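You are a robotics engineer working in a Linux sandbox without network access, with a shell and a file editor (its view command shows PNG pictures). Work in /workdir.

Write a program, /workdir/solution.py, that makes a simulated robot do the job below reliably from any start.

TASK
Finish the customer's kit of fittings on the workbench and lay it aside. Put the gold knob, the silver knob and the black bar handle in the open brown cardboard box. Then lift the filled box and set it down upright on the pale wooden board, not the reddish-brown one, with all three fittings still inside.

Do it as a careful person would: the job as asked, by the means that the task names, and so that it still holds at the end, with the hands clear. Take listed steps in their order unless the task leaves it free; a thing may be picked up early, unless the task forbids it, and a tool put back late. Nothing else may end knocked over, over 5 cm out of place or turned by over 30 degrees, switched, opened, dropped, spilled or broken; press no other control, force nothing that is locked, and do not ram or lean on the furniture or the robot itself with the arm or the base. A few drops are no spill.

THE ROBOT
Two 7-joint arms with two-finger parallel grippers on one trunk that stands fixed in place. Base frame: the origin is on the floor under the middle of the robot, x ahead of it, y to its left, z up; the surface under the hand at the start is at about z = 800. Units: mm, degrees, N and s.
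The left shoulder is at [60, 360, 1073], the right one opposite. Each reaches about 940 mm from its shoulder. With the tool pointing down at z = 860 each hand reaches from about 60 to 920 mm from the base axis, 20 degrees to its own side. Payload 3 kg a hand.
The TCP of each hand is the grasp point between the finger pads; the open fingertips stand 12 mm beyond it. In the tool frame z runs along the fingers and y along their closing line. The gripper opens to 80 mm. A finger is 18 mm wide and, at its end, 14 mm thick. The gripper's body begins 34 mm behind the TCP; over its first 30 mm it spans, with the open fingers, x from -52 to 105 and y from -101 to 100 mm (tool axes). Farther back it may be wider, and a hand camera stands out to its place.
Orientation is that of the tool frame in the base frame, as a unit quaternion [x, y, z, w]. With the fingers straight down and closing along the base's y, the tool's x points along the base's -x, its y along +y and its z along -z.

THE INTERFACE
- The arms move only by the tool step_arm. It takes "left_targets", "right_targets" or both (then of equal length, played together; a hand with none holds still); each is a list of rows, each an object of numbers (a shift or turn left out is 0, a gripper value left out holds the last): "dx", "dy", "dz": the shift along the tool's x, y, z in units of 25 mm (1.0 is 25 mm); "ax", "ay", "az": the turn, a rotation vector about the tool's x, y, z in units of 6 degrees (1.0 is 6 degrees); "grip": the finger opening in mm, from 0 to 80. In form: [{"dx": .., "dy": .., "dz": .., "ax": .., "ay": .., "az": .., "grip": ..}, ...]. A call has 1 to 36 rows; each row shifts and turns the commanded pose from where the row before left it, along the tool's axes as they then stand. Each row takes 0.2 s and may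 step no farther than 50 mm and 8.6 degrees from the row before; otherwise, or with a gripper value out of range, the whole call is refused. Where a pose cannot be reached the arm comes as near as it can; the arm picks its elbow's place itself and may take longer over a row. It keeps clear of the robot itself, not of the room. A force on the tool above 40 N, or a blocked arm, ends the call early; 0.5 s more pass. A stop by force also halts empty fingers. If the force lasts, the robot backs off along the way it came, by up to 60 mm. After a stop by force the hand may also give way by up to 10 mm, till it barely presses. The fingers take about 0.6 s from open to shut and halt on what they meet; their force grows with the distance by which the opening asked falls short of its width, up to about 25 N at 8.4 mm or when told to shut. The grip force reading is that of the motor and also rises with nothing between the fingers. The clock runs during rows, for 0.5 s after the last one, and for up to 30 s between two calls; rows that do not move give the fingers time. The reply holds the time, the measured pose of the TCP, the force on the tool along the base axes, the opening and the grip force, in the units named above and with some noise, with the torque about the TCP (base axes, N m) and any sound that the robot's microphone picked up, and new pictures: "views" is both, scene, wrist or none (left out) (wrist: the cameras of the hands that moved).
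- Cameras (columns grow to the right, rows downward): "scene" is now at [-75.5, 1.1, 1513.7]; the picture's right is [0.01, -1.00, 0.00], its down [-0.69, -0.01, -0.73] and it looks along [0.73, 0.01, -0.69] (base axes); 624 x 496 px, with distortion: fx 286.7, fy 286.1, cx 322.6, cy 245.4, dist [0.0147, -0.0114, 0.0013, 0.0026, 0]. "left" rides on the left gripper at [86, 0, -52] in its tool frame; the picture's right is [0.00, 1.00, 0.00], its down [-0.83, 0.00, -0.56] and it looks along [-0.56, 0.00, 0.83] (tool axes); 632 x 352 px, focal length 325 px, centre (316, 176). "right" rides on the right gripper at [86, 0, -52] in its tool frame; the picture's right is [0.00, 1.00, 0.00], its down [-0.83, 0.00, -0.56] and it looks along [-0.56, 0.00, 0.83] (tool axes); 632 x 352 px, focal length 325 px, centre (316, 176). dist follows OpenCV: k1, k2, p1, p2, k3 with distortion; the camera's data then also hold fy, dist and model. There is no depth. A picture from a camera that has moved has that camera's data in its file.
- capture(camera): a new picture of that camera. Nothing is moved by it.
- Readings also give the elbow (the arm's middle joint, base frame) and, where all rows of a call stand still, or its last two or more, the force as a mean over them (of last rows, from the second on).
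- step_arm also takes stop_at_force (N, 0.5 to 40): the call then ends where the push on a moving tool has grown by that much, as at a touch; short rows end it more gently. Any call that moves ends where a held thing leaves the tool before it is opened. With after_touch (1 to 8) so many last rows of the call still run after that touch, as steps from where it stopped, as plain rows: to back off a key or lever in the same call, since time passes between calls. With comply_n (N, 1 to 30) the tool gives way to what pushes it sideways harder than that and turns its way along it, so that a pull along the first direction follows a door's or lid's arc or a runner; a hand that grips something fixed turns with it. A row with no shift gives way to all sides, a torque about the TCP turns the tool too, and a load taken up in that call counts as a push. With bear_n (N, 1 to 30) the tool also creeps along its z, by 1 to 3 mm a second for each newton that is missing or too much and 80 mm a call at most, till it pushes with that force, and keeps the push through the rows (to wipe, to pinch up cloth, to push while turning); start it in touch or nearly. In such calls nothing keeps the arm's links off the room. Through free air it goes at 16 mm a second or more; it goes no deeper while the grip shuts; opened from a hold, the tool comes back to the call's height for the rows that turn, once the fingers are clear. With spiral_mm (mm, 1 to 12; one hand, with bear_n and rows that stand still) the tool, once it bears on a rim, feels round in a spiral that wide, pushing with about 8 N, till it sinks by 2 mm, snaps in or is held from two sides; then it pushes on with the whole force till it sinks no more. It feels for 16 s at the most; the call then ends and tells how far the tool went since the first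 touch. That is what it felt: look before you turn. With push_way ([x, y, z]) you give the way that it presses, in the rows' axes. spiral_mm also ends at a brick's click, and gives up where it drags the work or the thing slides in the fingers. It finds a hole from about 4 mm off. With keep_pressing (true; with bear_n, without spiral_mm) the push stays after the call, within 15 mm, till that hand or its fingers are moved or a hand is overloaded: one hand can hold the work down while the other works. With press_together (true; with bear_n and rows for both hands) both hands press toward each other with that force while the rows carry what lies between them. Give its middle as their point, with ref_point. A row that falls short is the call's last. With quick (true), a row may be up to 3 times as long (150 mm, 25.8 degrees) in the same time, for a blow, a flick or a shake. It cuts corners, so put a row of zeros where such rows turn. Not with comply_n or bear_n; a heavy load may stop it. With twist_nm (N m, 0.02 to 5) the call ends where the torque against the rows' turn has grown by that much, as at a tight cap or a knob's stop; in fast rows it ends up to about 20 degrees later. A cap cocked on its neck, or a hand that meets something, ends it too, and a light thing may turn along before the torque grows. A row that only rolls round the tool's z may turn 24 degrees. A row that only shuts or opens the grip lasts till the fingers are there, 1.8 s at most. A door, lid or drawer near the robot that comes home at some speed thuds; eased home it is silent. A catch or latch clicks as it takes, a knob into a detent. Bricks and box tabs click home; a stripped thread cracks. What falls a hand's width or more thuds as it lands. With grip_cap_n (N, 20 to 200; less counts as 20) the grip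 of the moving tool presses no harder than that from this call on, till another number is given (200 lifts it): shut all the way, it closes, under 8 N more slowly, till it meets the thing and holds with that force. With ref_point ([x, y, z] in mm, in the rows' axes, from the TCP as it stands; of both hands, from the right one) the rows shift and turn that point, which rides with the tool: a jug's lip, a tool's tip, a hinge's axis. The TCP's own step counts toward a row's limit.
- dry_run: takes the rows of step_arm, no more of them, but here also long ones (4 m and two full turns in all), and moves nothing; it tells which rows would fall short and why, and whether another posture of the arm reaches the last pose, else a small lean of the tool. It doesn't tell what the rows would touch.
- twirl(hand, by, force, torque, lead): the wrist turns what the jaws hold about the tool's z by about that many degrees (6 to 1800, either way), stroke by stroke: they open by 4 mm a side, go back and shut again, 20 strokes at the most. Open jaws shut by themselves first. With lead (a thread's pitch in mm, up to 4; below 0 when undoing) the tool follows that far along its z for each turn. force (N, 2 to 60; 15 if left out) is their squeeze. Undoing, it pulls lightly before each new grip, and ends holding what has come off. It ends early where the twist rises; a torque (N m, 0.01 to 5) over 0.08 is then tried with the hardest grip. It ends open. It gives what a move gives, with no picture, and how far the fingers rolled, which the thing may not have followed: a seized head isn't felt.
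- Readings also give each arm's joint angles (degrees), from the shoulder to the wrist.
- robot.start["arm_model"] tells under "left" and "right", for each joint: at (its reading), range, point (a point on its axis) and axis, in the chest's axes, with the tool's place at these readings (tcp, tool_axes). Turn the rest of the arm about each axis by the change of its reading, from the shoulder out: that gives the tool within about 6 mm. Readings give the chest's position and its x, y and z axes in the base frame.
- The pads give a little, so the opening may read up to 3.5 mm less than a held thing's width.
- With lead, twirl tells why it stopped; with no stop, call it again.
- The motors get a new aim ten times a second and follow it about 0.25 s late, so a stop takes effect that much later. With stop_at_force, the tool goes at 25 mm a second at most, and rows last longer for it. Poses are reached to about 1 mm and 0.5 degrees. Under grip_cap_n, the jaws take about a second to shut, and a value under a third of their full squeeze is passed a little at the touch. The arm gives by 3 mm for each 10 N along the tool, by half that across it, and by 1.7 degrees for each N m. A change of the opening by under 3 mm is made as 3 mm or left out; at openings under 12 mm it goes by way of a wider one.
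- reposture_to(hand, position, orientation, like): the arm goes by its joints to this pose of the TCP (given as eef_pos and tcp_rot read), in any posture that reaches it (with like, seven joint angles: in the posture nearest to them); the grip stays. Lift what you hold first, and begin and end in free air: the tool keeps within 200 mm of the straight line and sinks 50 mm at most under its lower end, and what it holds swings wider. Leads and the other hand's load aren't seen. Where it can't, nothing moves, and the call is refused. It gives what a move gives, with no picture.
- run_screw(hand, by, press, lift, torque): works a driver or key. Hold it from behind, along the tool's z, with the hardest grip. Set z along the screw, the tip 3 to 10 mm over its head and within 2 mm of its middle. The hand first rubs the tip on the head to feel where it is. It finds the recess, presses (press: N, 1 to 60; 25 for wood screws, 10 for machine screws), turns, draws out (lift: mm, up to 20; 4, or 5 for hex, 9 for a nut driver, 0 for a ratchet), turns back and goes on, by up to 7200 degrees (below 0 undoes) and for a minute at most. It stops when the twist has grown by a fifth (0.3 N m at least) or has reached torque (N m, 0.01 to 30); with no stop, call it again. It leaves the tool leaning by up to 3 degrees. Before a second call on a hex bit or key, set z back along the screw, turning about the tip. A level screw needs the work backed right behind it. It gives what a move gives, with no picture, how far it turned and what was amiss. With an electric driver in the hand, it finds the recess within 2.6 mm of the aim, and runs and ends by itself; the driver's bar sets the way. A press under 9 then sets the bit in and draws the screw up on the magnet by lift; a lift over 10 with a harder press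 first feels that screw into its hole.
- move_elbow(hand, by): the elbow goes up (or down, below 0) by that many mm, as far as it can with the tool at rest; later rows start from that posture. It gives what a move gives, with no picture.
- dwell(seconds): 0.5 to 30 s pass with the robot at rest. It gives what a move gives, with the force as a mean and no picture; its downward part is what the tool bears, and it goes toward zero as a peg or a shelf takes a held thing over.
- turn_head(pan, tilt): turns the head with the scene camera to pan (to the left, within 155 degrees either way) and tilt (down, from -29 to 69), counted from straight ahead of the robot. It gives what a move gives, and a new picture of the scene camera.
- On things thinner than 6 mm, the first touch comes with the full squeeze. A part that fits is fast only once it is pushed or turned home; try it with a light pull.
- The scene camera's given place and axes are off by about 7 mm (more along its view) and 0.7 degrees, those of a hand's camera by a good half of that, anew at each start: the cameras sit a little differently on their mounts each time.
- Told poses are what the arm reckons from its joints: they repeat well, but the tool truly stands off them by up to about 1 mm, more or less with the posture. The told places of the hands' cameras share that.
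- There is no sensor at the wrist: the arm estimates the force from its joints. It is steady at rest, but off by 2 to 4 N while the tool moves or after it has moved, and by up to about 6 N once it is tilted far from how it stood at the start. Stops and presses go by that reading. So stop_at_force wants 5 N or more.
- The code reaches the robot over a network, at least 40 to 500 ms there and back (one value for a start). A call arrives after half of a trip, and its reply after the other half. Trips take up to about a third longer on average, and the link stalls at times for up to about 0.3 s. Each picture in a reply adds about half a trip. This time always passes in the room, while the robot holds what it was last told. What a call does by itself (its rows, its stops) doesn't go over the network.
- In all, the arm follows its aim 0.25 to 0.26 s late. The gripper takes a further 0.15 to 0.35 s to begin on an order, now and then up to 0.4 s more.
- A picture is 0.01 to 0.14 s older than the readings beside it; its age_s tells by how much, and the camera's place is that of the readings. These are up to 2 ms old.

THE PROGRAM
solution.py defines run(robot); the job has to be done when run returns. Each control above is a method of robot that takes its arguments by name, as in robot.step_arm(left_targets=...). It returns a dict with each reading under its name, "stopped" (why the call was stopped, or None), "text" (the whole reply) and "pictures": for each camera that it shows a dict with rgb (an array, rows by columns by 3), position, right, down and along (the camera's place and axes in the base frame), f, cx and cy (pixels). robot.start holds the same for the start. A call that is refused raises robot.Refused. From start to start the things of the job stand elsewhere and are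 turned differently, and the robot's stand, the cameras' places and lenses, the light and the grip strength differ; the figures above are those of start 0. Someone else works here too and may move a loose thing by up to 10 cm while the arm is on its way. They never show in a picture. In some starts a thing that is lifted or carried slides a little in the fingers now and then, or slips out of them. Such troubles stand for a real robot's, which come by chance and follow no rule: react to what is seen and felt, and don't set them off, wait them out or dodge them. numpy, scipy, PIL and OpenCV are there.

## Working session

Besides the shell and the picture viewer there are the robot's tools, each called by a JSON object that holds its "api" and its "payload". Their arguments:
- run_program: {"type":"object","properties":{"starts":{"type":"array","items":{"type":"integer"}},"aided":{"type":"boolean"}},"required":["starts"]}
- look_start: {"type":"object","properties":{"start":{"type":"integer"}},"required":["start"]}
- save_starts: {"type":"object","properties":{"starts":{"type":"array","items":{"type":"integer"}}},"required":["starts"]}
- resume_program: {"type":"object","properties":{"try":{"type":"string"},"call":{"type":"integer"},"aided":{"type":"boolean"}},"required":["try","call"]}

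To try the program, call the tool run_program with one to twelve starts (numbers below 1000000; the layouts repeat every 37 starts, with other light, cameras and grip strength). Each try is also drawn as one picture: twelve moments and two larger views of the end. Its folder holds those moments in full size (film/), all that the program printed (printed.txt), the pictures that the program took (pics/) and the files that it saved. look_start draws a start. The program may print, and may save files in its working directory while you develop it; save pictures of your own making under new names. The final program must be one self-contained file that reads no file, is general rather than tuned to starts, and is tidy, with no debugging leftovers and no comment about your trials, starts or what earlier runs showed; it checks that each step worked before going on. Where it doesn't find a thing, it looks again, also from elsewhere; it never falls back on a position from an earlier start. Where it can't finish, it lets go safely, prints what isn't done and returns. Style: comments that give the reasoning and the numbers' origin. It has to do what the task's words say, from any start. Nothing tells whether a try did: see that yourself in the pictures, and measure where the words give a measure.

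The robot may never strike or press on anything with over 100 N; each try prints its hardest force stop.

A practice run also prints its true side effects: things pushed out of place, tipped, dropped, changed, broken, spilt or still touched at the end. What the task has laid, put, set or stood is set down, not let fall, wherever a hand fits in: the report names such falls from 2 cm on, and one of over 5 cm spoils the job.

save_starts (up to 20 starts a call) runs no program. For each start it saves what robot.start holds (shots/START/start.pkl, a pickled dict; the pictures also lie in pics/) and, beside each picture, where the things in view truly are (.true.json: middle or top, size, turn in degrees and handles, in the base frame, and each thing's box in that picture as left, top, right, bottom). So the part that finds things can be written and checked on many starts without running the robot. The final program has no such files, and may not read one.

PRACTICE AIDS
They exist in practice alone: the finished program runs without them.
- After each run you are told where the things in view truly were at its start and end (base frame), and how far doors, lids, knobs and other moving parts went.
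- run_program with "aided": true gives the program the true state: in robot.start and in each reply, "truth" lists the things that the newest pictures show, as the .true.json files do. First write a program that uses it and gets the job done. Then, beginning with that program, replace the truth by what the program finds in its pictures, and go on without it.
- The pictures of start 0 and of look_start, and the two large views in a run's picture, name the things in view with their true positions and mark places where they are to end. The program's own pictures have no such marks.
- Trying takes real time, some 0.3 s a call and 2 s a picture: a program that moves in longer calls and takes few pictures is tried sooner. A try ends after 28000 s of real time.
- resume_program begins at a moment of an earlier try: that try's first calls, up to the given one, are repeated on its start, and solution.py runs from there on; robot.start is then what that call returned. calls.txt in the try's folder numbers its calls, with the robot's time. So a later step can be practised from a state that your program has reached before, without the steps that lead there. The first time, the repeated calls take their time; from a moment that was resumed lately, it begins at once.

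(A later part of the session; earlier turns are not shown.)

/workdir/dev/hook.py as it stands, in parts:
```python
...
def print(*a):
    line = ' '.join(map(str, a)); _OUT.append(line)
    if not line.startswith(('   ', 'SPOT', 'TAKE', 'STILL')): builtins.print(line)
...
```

View /workdir/dev/t.png

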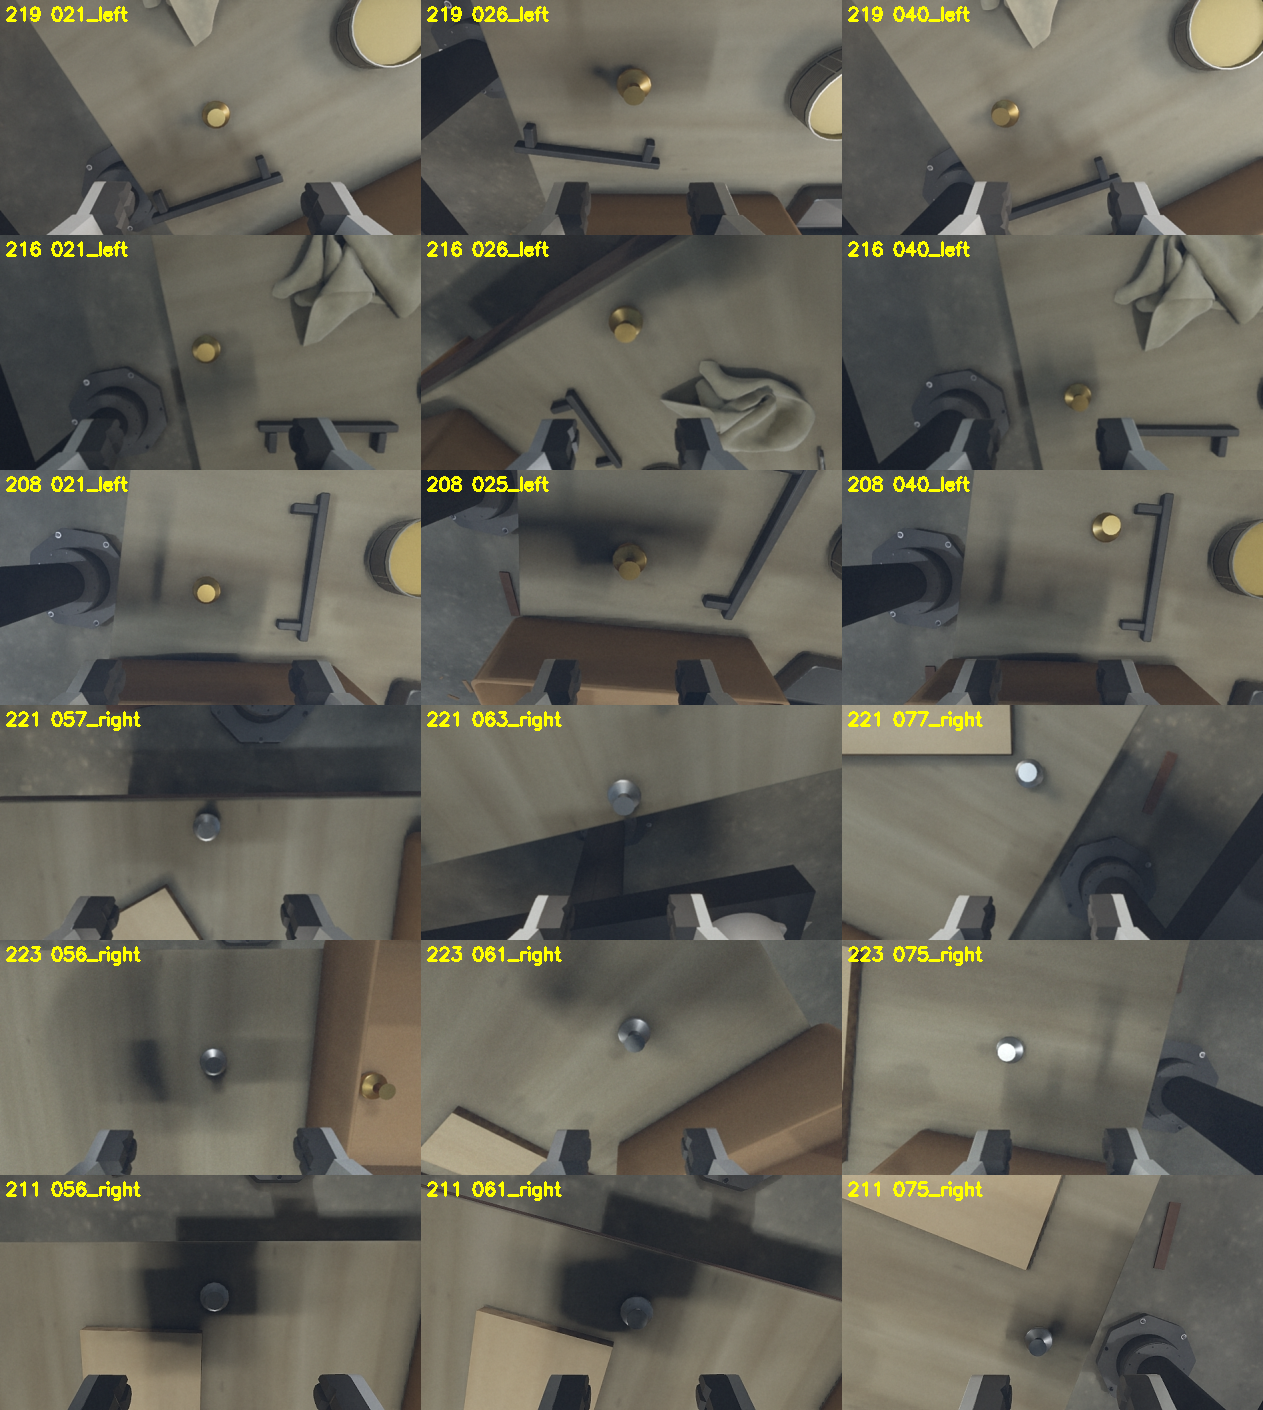

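{"api": "run_program", "payload": {"starts": [224,225,226,227,228,229,230,231,232,233,234,235]}}

```text
start 224: the program ran to its end; ended at 370 s after 146 calls; force stops 0; side effects: none; picture: runs/036_start224/film.png
truly, at the start (base frame, mm): cabinet knob middle [556.0, 459.0, 813.0], turned 7.0 degrees; open order box middle [660.0, 40.0, 840.0], turned -180.0 degrees; bar handle middle [658.0, 240.0, 806.0], turned 90.0 degrees; cabinet knob middle [620.0, -370.0, 813.0], turned 58.0 degrees; pale shelf blank middle [800.0, -352.0, 806.0], turned -69.0 degrees; cotton rag middle [686.0, 415.0, 815.0], its own corners [[620.0, 339.0, 805.0], [595.0, 399.0, 801.0], [768.0, 438.0, 802.0], [772.0, 354.0, 801.0]], 30% lying open; small wax tin middle [790.0, 260.0, 812.0], turned 0.0 degrees
truly, at the end (base frame, mm): cabinet knob middle [763.0, -341.0, 829.0], turned -53.0 degrees; open order box middle [798.0, -351.0, 852.0], turned 111.0 degrees; bar handle middle [806.0, -385.0, 822.0], turned 0.0 degrees; cabinet knob middle [818.0, -322.0, 829.0], turned -3.0 degrees; cotton rag middle [686.0, 415.0, 815.0], its own corners [[620.0, 339.0, 805.0], [595.0, 399.0, 801.0], [768.0, 438.0, 802.0], [772.0, 354.0, 801.0]], 30% lying open
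truly, parts that move: moisture meter button slides from 0 (shut) to 4 (open) mm: -0 at the start, -0 to -0 on the way, -0 at the end
Trying again: the fingers shut to 27.0 mm on the silver knob
Done: the filled box stands on the pale board.

start 225: the program ran to its end; ended at 428 s after 185 calls; force stops 0; side effects: none; picture: runs/036_start225/film.png
truly, at the start (base frame, mm): cabinet knob middle [769.0, 181.0, 813.0], turned 176.0 degrees; open order box middle [660.0, 40.0, 840.0], turned -180.0 degrees; bar handle middle [576.0, 236.0, 806.0], turned 69.0 degrees; cabinet knob middle [513.0, -255.0, 813.0], turned -142.0 degrees; pale shelf blank middle [708.0, -344.0, 806.0], turned -102.0 degrees; small wax tin middle [790.0, 260.0, 812.0], turned 0.0 degrees; cotton rag middle [686.0, 415.0, 815.0], its own corners [[620.0, 339.0, 805.0], [595.0, 399.0, 801.0], [768.0, 438.0, 802.0], [772.0, 354.0, 801.0]], 30% lying open; steel parts tray middle [900.0, 70.0, 811.0], turned -180.0 degrees; try square middle [940.0, 297.0, 808.0], turned 100.0 degrees
truly, at the end (base frame, mm): cabinet knob middle [732.0, -370.0, 829.0], turned -84.0 degrees; open order box middle [707.0, -346.0, 852.0], turned -102.0 degrees; bar handle middle [718.0, -309.0, 822.0], turned 149.0 degrees; cabinet knob middle [673.0, -358.0, 829.0], turned 13.0 degrees; pale shelf blank middle [708.0, -344.0, 806.0], turned -102.0 degrees; cotton rag middle [686.0, 415.0, 815.0], its own corners [[620.0, 339.0, 805.0], [595.0, 399.0, 801.0], [768.0, 438.0, 802.0], [772.0, 354.0, 801.0]], 30% lying open
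Shifting the box, to get the gold knob into it.
Trying again: the left hand lost what it held
Done: the filled box stands on the pale board.

start 226: the program ran to its end; ended at 381 s after 187 calls; force stops 0; side effects: none; picture: runs/036_start226/film.png
truly, at the start (base frame, mm): cabinet knob middle [519.0, 456.0, 813.0], turned 104.0 degrees; open order box middle [551.0, 24.0, 840.0], turned 6.0 degrees; bar handle middle [608.0, 240.0, 806.0], turned 90.0 degrees; cabinet knob middle [512.0, -194.0, 813.0], turned -44.0 degrees; pale shelf blank middle [734.0, -198.0, 806.0], turned 0.0 degrees; cotton rag middle [636.0, 415.0, 815.0], its own corners [[570.0, 339.0, 805.0], [545.0, 399.0, 801.0], [718.0, 438.0, 802.0], [722.0, 354.0, 801.0]], 30% lying open; small wax tin middle [740.0, 260.0, 812.0], turned 0.0 degrees
truly, at the end (base frame, mm): cabinet knob middle [714.0, -233.0, 829.0], turned 90.0 degrees; open order box middle [734.0, -201.0, 852.0], turned 0.0 degrees; bar handle middle [767.0, -213.0, 822.0], turned 70.0 degrees; cabinet knob middle [713.0, -172.0, 829.0], turned 53.0 degrees; pale shelf blank middle [734.0, -198.0, 806.0], turned 0.0 degrees; cotton rag middle [636.0, 415.0, 815.0], its own corners [[570.0, 339.0, 805.0], [545.0, 399.0, 801.0], [718.0, 438.0, 802.0], [722.0, 354.0, 801.0]], 30% lying open
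truly, parts that move: moisture meter button slides from 0 (shut) to 4 (open) mm: -0 at the start, -0 to -0 on the way, -0 at the end
Trying again: the left hand lost what it held
Trying again: the fingers shut to 26.9 mm on the silver knob
Trying again: the right hand lost what it held
Done: the filled box stands on the pale board.

start 227: the program ran to its end; ended at 356 s after 164 calls; force stops 0; side effects: none; picture: runs/036_start227/film.png
truly, at the start (base frame, mm): cabinet knob middle [618.0, 398.0, 813.0], turned -20.0 degrees; open order box middle [685.0, 48.0, 840.0], turned -16.0 degrees; bar handle middle [665.0, 228.0, 806.0], turned 174.0 degrees; cabinet knob middle [688.0, -151.0, 813.0], turned 93.0 degrees; pale shelf blank middle [674.0, -426.0, 806.0], turned -20.0 degrees; cotton rag middle [736.0, 415.0, 815.0], its own corners [[670.0, 339.0, 805.0], [645.0, 399.0, 801.0], [818.0, 438.0, 802.0], [822.0, 354.0, 801.0]], 30% lying open; small wax tin middle [840.0, 260.0, 812.0], turned 0.0 degrees
truly, at the end (base frame, mm): cabinet knob middle [685.0, -456.0, 829.0], turned 0.0 degrees; open order box middle [674.0, -424.0, 852.0], turned -20.0 degrees; bar handle middle [694.0, -476.0, 822.0], turned 161.0 degrees; cabinet knob middle [705.0, -390.0, 829.0], turned 145.0 degrees; cotton rag middle [736.0, 415.0, 815.0], its own corners [[670.0, 339.0, 805.0], [645.0, 399.0, 801.0], [818.0, 438.0, 802.0], [822.0, 354.0, 801.0]], 30% lying open
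Trying again: the fingers shut to 26.9 mm on the silver knob
Trying again: the right hand lost what it held
Done: the filled box stands on the pale board.

start 228: the program ran to its end; ended at 299 s after 128 calls; force stops 0; side effects: none; picture: runs/036_start228/film.png
truly, at the start (base frame, mm): cabinet knob middle [464.0, 353.0, 813.0], turned -135.0 degrees; open order box middle [610.0, 90.0, 840.0], turned -180.0 degrees; bar handle middle [608.0, 290.0, 806.0], turned 90.0 degrees; cabinet knob middle [506.0, -243.0, 813.0], turned -90.0 degrees; pale shelf blank middle [798.0, -179.0, 806.0], turned 58.0 degrees; cotton rag middle [636.0, 465.0, 815.0], its own corners [[570.0, 389.0, 805.0], [545.0, 449.0, 801.0], [718.0, 488.0, 802.0], [722.0, 404.0, 801.0]], 30% lying open; small wax tin middle [740.0, 310.0, 812.0], turned 0.0 degrees; try square middle [890.0, 347.0, 808.0], turned 100.0 degrees; steel parts tray middle [850.0, 120.0, 811.0], turned -180.0 degrees
truly, at the end (base frame, mm): cabinet knob middle [816.0, -211.0, 829.0], turned -150.0 degrees; open order box middle [801.0, -178.0, 852.0], turned -122.0 degrees; bar handle middle [841.0, -106.0, 822.0], turned 129.0 degrees; cabinet knob middle [766.0, -180.0, 829.0], turned -32.0 degrees; pale shelf blank middle [798.0, -179.0, 806.0], turned 58.0 degrees; cotton rag middle [636.0, 465.0, 815.0], its own corners [[570.0, 389.0, 805.0], [545.0, 449.0, 801.0], [718.0, 488.0, 802.0], [722.0, 404.0, 801.0]], 30% lying open
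truly, parts that move: moisture meter button slides from 0 (shut) to 4 (open) mm: -0 at the start, -0 to -0 on the way, -0 at the end
Done: the filled box stands on the pale board.

start 229: the program ran to its end; ended at 475 s after 212 calls; force stops 0; side effects: none; picture: runs/036_start229/film.png
truly, at the start (base frame, mm): cabinet knob middle [607.0, 288.0, 813.0], turned 163.0 degrees; open order box middle [710.0, 40.0, 840.0], turned -180.0 degrees; bar handle middle [743.0, 248.0, 806.0], turned -93.0 degrees; cabinet knob middle [615.0, -292.0, 813.0], turned -35.0 degrees; pale shelf blank middle [845.0, -285.0, 806.0], turned 125.0 degrees; cotton rag middle [736.0, 415.0, 815.0], its own corners [[670.0, 339.0, 805.0], [645.0, 399.0, 801.0], [818.0, 438.0, 802.0], [822.0, 354.0, 801.0]], 30% lying open; small wax tin middle [840.0, 260.0, 812.0], turned 0.0 degrees
truly, at the end (base frame, mm): cabinet knob middle [813.0, -284.0, 829.0], turned 50.0 degrees; open order box middle [847.0, -284.0, 852.0], turned 126.0 degrees; bar handle middle [853.0, -290.0, 822.0], turned -164.0 degrees; cabinet knob middle [856.0, -248.0, 829.0], turned -120.0 degrees; pale shelf blank middle [845.0, -285.0, 806.0], turned 125.0 degrees; cotton rag middle [736.0, 415.0, 815.0], its own corners [[670.0, 339.0, 805.0], [645.0, 399.0, 801.0], [818.0, 438.0, 802.0], [822.0, 354.0, 801.0]], 30% lying open
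Trying again: the fingers shut to 27.0 mm on the gold knob
Trying again: the left hand lost what it held
Trying again: the right hand lost what it held
Trying again: the left hand lost what it held
Done: the filled box stands on the pale board.

start 230: the program ran to its end; ended at 332 s after 149 calls; force stops 0; side effects: none; picture: runs/036_start230/film.png
truly, at the start (base frame, mm): cabinet knob middle [516.0, 285.0, 813.0], turned -28.0 degrees; open order box middle [637.0, 70.0, 840.0], turned 8.0 degrees; bar handle middle [661.0, 321.0, 806.0], turned 40.0 degrees; cabinet knob middle [561.0, -100.0, 813.0], turned -170.0 degrees; pale shelf blank middle [858.0, -219.0, 806.0], turned 166.0 degrees; cotton rag middle [686.0, 465.0, 815.0], its own corners [[620.0, 389.0, 805.0], [595.0, 449.0, 801.0], [768.0, 488.0, 802.0], [772.0, 404.0, 801.0]], 30% lying open; small wax tin middle [790.0, 310.0, 812.0], turned 0.0 degrees
truly, at the end (base frame, mm): cabinet knob middle [831.0, -242.0, 829.0], turned -34.0 degrees; open order box middle [858.0, -218.0, 852.0], turned -14.0 degrees; bar handle middle [893.0, -229.0, 822.0], turned 55.0 degrees; cabinet knob middle [847.0, -178.0, 829.0], turned 178.0 degrees; cotton rag middle [686.0, 465.0, 815.0], its own corners [[620.0, 389.0, 805.0], [595.0, 449.0, 801.0], [768.0, 488.0, 802.0], [772.0, 404.0, 801.0]], 30% lying open
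truly, parts that move: moisture meter button slides from 0 (shut) to 4 (open) mm: -0 at the start, -0 to -0 on the way, -0 at the end
Trying again: the fingers shut to 27.0 mm on the gold knob
Done: the filled box stands on the pale board.

start 231: the program ran to its end; ended at 473 s after 194 calls; force stops 0; side effects: none; picture: runs/036_start231/film.png
truly, at the start (base frame, mm): cabinet knob middle [659.0, 124.0, 813.0], turned 84.0 degrees; open order box middle [622.0, -82.0, 840.0], turned 103.0 degrees; bar handle middle [608.0, 190.0, 806.0], turned 90.0 degrees; cabinet knob middle [505.0, -291.0, 813.0], turned -151.0 degrees; pale shelf blank middle [700.0, -466.0, 806.0], turned -95.0 degrees; small wax tin middle [740.0, 210.0, 812.0], turned 0.0 degrees; steel parts tray middle [850.0, 20.0, 811.0], turned -180.0 degrees; cotton rag middle [636.0, 365.0, 815.0], its own corners [[570.0, 289.0, 805.0], [545.0, 349.0, 801.0], [718.0, 388.0, 802.0], [722.0, 304.0, 801.0]], 30% lying open; try square middle [890.0, 247.0, 808.0], turned 100.0 degrees
truly, at the end (base frame, mm): cabinet knob middle [676.0, -484.0, 829.0], turned 20.0 degrees; open order box middle [701.0, -465.0, 852.0], turned 85.0 degrees; bar handle middle [690.0, -435.0, 822.0], turned -165.0 degrees; cabinet knob middle [728.0, -490.0, 829.0], turned 140.0 degrees; cotton rag middle [636.0, 365.0, 815.0], its own corners [[570.0, 289.0, 805.0], [545.0, 349.0, 801.0], [718.0, 388.0, 802.0], [722.0, 304.0, 801.0]], 30% lying open
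Shifting the box, to get the gold knob into it.
Trying again: the fingers shut to 0.0 mm on the bar handle
Done: the filled box stands on the pale board.

start 232: the program ran to its end; ended at 437 s after 180 calls; force stops 0; side effects: none; picture: runs/036_start232/film.png
truly, at the start (base frame, mm): cabinet knob middle [602.0, 410.0, 813.0], turned -29.0 degrees; open order box middle [783.0, -108.0, 840.0], turned 89.0 degrees; bar handle middle [731.0, 303.0, 806.0], turned 94.0 degrees; cabinet knob middle [614.0, -146.0, 813.0], turned 165.0 degrees; pale shelf blank middle [663.0, -369.0, 806.0], turned 165.0 degrees; cotton rag middle [736.0, 465.0, 815.0], its own corners [[670.0, 389.0, 805.0], [645.0, 449.0, 801.0], [818.0, 488.0, 802.0], [822.0, 404.0, 801.0]], 30% lying open; small wax tin middle [840.0, 310.0, 812.0], turned 0.0 degrees
truly, at the end (base frame, mm): cabinet knob middle [651.0, -333.0, 829.0], turned 2.0 degrees; open order box middle [661.0, -368.0, 852.0], turned 165.0 degrees; bar handle middle [697.0, -378.0, 822.0], turned 55.0 degrees; cabinet knob middle [634.0, -392.0, 829.0], turned 30.0 degrees; pale shelf blank middle [663.0, -369.0, 806.0], turned 165.0 degrees; cotton rag middle [736.0, 465.0, 815.0], its own corners [[670.0, 389.0, 805.0], [645.0, 449.0, 801.0], [818.0, 488.0, 802.0], [822.0, 404.0, 801.0]], 30% lying open
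Trying again: the fingers shut to 26.8 mm on the gold knob
Shifting the box, to get the gold knob into it.
Done: the filled box stands on the pale board.

start 233: the program ran to its end; ended at 590 s after 248 calls; force stops 0; side effects: none; picture: runs/036_start233/film.png
truly, at the start (base frame, mm): cabinet knob middle [591.0, 269.0, 813.0], turned -26.0 degrees; open order box middle [849.0, -82.0, 840.0], turned -179.0 degrees; bar handle middle [725.0, 297.0, 806.0], turned 119.0 degrees; cabinet knob middle [618.0, -79.0, 813.0], turned 17.0 degrees; pale shelf blank middle [756.0, -365.0, 806.0], turned -161.0 degrees; small wax tin middle [840.0, 310.0, 812.0], turned 0.0 degrees; cotton rag middle [736.0, 465.0, 815.0], its own corners [[670.0, 389.0, 805.0], [645.0, 449.0, 801.0], [818.0, 488.0, 802.0], [822.0, 404.0, 801.0]], 30% lying open
truly, at the end (base frame, mm): cabinet knob middle [746.0, -398.0, 829.0], turned -35.0 degrees; open order box middle [757.0, -364.0, 852.0], turned -161.0 degrees; bar handle middle [787.0, -356.0, 822.0], turned 88.0 degrees; cabinet knob middle [724.0, -335.0, 829.0], turned 34.0 degrees; cotton rag middle [736.0, 465.0, 815.0], its own corners [[670.0, 389.0, 805.0], [645.0, 449.0, 801.0], [818.0, 488.0, 802.0], [822.0, 404.0, 801.0]], 30% lying open
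truly, parts that move: moisture meter button slides from 0 (shut) to 4 (open) mm: -0 at the start, -0 to -0 on the way, -0 at the end
Shifting the box, to get the gold knob into it.
Trying again: the right hand lost what it held
Shifting the box, to get the gold knob into it.
Trying again: the left hand lost what it held
Trying again: the left hand lost what it held
Trying again: the right hand lost what it held
Done: the filled box stands on the pale board.

start 234: the program ran to its end; ended at 293 s after 127 calls; force stops 0; side effects: none; picture: runs/036_start234/film.png
truly, at the start (base frame, mm): cabinet knob middle [493.0, 385.0, 813.0], turned -160.0 degrees; open order box middle [610.0, 40.0, 840.0], turned -180.0 degrees; bar handle middle [547.0, 218.0, 806.0], turned 18.0 degrees; cabinet knob middle [513.0, -138.0, 813.0], turned -76.0 degrees; pale shelf blank middle [675.0, -316.0, 806.0], turned 148.0 degrees; cotton rag middle [636.0, 415.0, 815.0], its own corners [[570.0, 339.0, 805.0], [545.0, 399.0, 801.0], [718.0, 438.0, 802.0], [722.0, 354.0, 801.0]], 30% lying open; small wax tin middle [740.0, 260.0, 812.0], turned 0.0 degrees
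truly, at the end (base frame, mm): cabinet knob middle [639.0, -330.0, 829.0], turned 168.0 degrees; open order box middle [671.0, -314.0, 852.0], turned 148.0 degrees; bar handle middle [631.0, -312.0, 822.0], turned -30.0 degrees; cabinet knob middle [671.0, -278.0, 829.0], turned -108.0 degrees; cotton rag middle [636.0, 415.0, 815.0], its own corners [[570.0, 339.0, 805.0], [545.0, 399.0, 801.0], [718.0, 438.0, 802.0], [722.0, 354.0, 801.0]], 30% lying open
truly, parts that move: moisture meter button slides from 0 (shut) to 4 (open) mm: -0 at the start, -0 to -0 on the way, -0 at the end
Done: the filled box stands on the pale board.

start 235: the program ran to its end; ended at 368 s after 167 calls; force stops 0; side effects: none; picture: runs/036_start235/film.png
truly, at the start (base frame, mm): cabinet knob middle [581.0, 142.0, 813.0], turned 79.0 degrees; open order box middle [660.0, -10.0, 840.0], turned -180.0 degrees; bar handle middle [644.0, 249.0, 806.0], turned -180.0 degrees; cabinet knob middle [758.0, -155.0, 813.0], turned 154.0 degrees; pale shelf blank middle [877.0, -459.0, 806.0], turned -175.0 degrees; cotton rag middle [686.0, 365.0, 815.0], its own corners [[620.0, 289.0, 805.0], [595.0, 349.0, 801.0], [768.0, 388.0, 802.0], [772.0, 304.0, 801.0]], 30% lying open; small wax tin middle [790.0, 210.0, 812.0], turned 0.0 degrees
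truly, at the end (base frame, mm): cabinet knob middle [902.0, -508.0, 829.0], turned 78.0 degrees; open order box middle [877.0, -461.0, 852.0], turned -175.0 degrees; bar handle middle [845.0, -464.0, 822.0], turned -84.0 degrees; cabinet knob middle [893.0, -424.0, 829.0], turned 160.0 degrees; cotton rag middle [686.0, 365.0, 815.0], its own corners [[620.0, 289.0, 805.0], [595.0, 349.0, 801.0], [768.0, 388.0, 802.0], [772.0, 304.0, 801.0]], 30% lying open
truly, parts that move: moisture meter button slides from 0 (shut) to 4 (open) mm: -0 at the start, -0 to -0 on the way, -0 at the end
Shifting the box, to get the silver knob into it.
Done: the filled box stands on the pale board.
```

```bash
cd /workdir && cmp solution.py keep/solution_034.py && cmp solution.py runs/036_start235/solution.py && echo same; ls runs | tail -3; python3 - <<'E'
import glob,re,cv2,numpy as np
from collections import Counter
C=Counter(); S=Counter()
for d in sorted(glob.glob('runs/03[4-9]_*')):
    t=open(d+'/printed.txt').read()
    for k in ('lost what it held','slipped out','slides in','fingers shut to','fallen over','Shifting','Done:','Not done','No hand','No use'):
        C[k]+=t.count(k); S[k]+=k in t
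print({k:(C[k],S[k]) for k in C})
ims=[]
for d in sorted(glob.glob('runs/03[56]_*')):
    f=sorted(glob.glob(d+'/pics/*.png'))[-1]
    im=cv2.resize(cv2.imread(f),(316,176),interpolation=cv2.INTER_AREA); cv2.putText(im,d[-3:],(5,20),0,0.6,(0,255,255),2); ims.append(im)
cv2.imwrite('dev/t.png',np.vstack([np.hstack(ims[i:i+4]) for i in range(0,24,4)]))
E
grep -n -i "start [0-9]\|trial\|earlier run\|debug\|TODO\|truth\|pickle\|open(" solution.py
```

```text
same
036_start233
036_start234
036_start235
{'lost what it held': (30, 15), 'slipped out': (0, 0), 'slides in': (1, 1), 'fingers shut to': (13, 13), 'fallen over': (5, 2), 'Shifting': (9, 7), 'Done:': (36, 36), 'Not done': (0, 0), 'No hand': (0, 0), 'No use': (0, 0)}
```

View /workdir/dev/t.png

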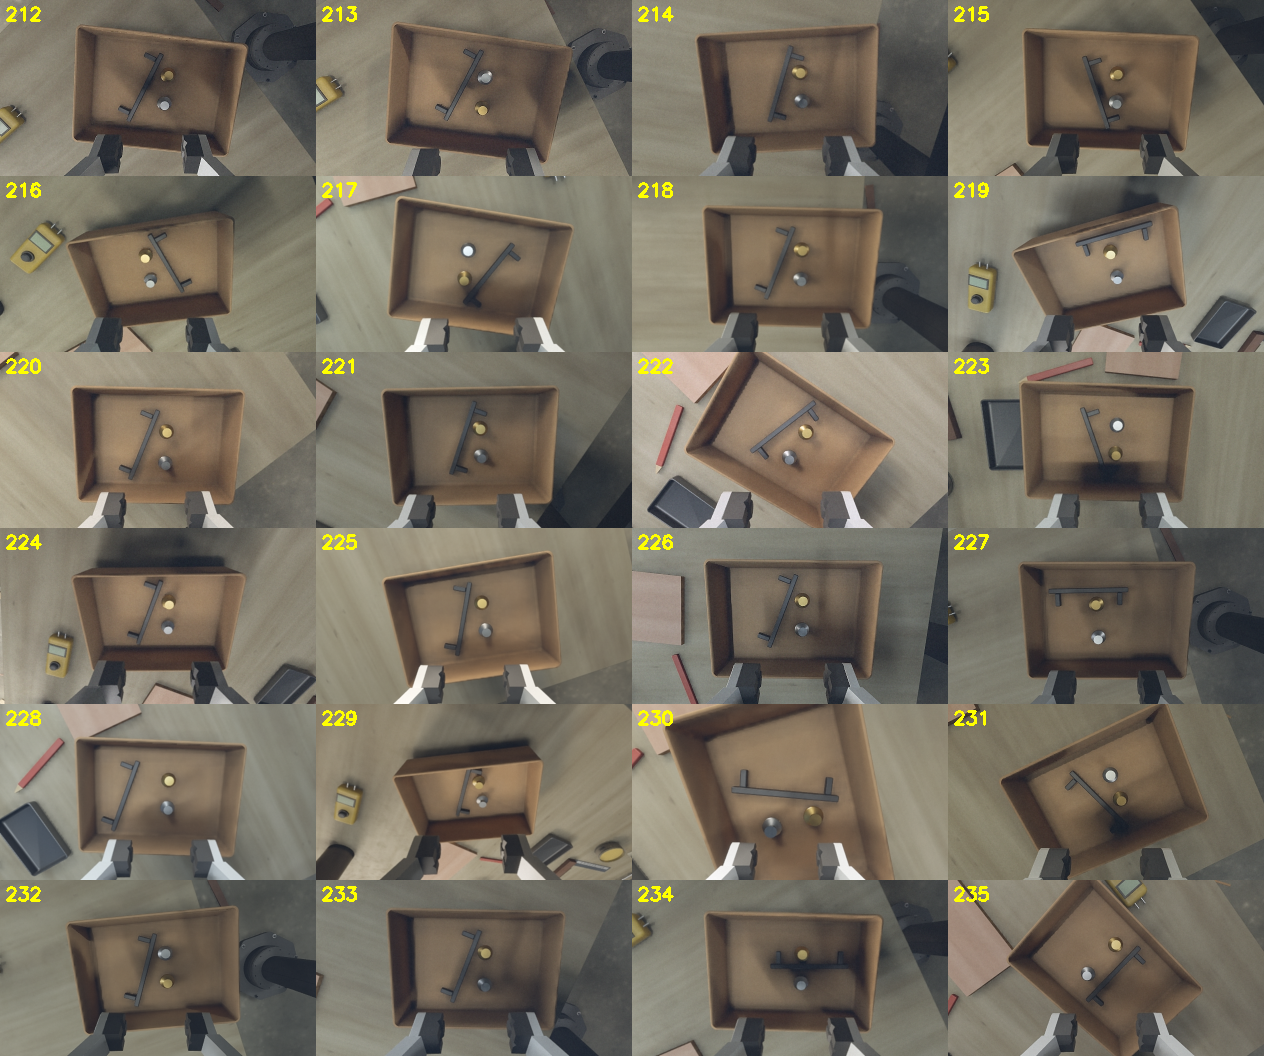

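{"api": "run_program", "payload": {"starts": [236]}}

```text
start 236: the program ran to its end; ended at 338 s after 157 calls; force stops 0; side effects: none; picture: runs/037_start236/film.png
truly, at the start (base frame, mm): cabinet knob middle [583.0, 189.0, 813.0], turned 127.0 degrees; open order box middle [660.0, 40.0, 840.0], turned -180.0 degrees; bar handle middle [658.0, 240.0, 806.0], turned 90.0 degrees; cabinet knob middle [512.0, -388.0, 813.0], turned 91.0 degrees; pale shelf blank middle [853.0, -355.0, 806.0], turned 37.0 degrees; small wax tin middle [790.0, 260.0, 812.0], turned 0.0 degrees; cotton rag middle [686.0, 415.0, 815.0], its own corners [[620.0, 339.0, 805.0], [595.0, 399.0, 801.0], [768.0, 438.0, 802.0], [772.0, 354.0, 801.0]], 30% lying open; steel parts tray middle [900.0, 70.0, 811.0], turned -180.0 degrees; try square middle [940.0, 297.0, 808.0], turned 100.0 degrees
truly, at the end (base frame, mm): cabinet knob middle [820.0, -355.0, 829.0], turned 28.0 degrees; open order box middle [856.0, -355.0, 852.0], turned -143.0 degrees; bar handle middle [889.0, -343.0, 822.0], turned 117.0 degrees; cabinet knob middle [871.0, -407.0, 829.0], turned 120.0 degrees; pale shelf blank middle [853.0, -355.0, 806.0], turned 37.0 degrees; cotton rag middle [686.0, 415.0, 815.0], its own corners [[620.0, 339.0, 805.0], [595.0, 399.0, 801.0], [768.0, 438.0, 802.0], [772.0, 354.0, 801.0]], 30% lying open
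Trying again: the fingers shut to 27.1 mm on the silver knob
Trying again: the right hand didn't get to [ 785. -451. 1100.]
Done: the filled box stands on the pale board.
```

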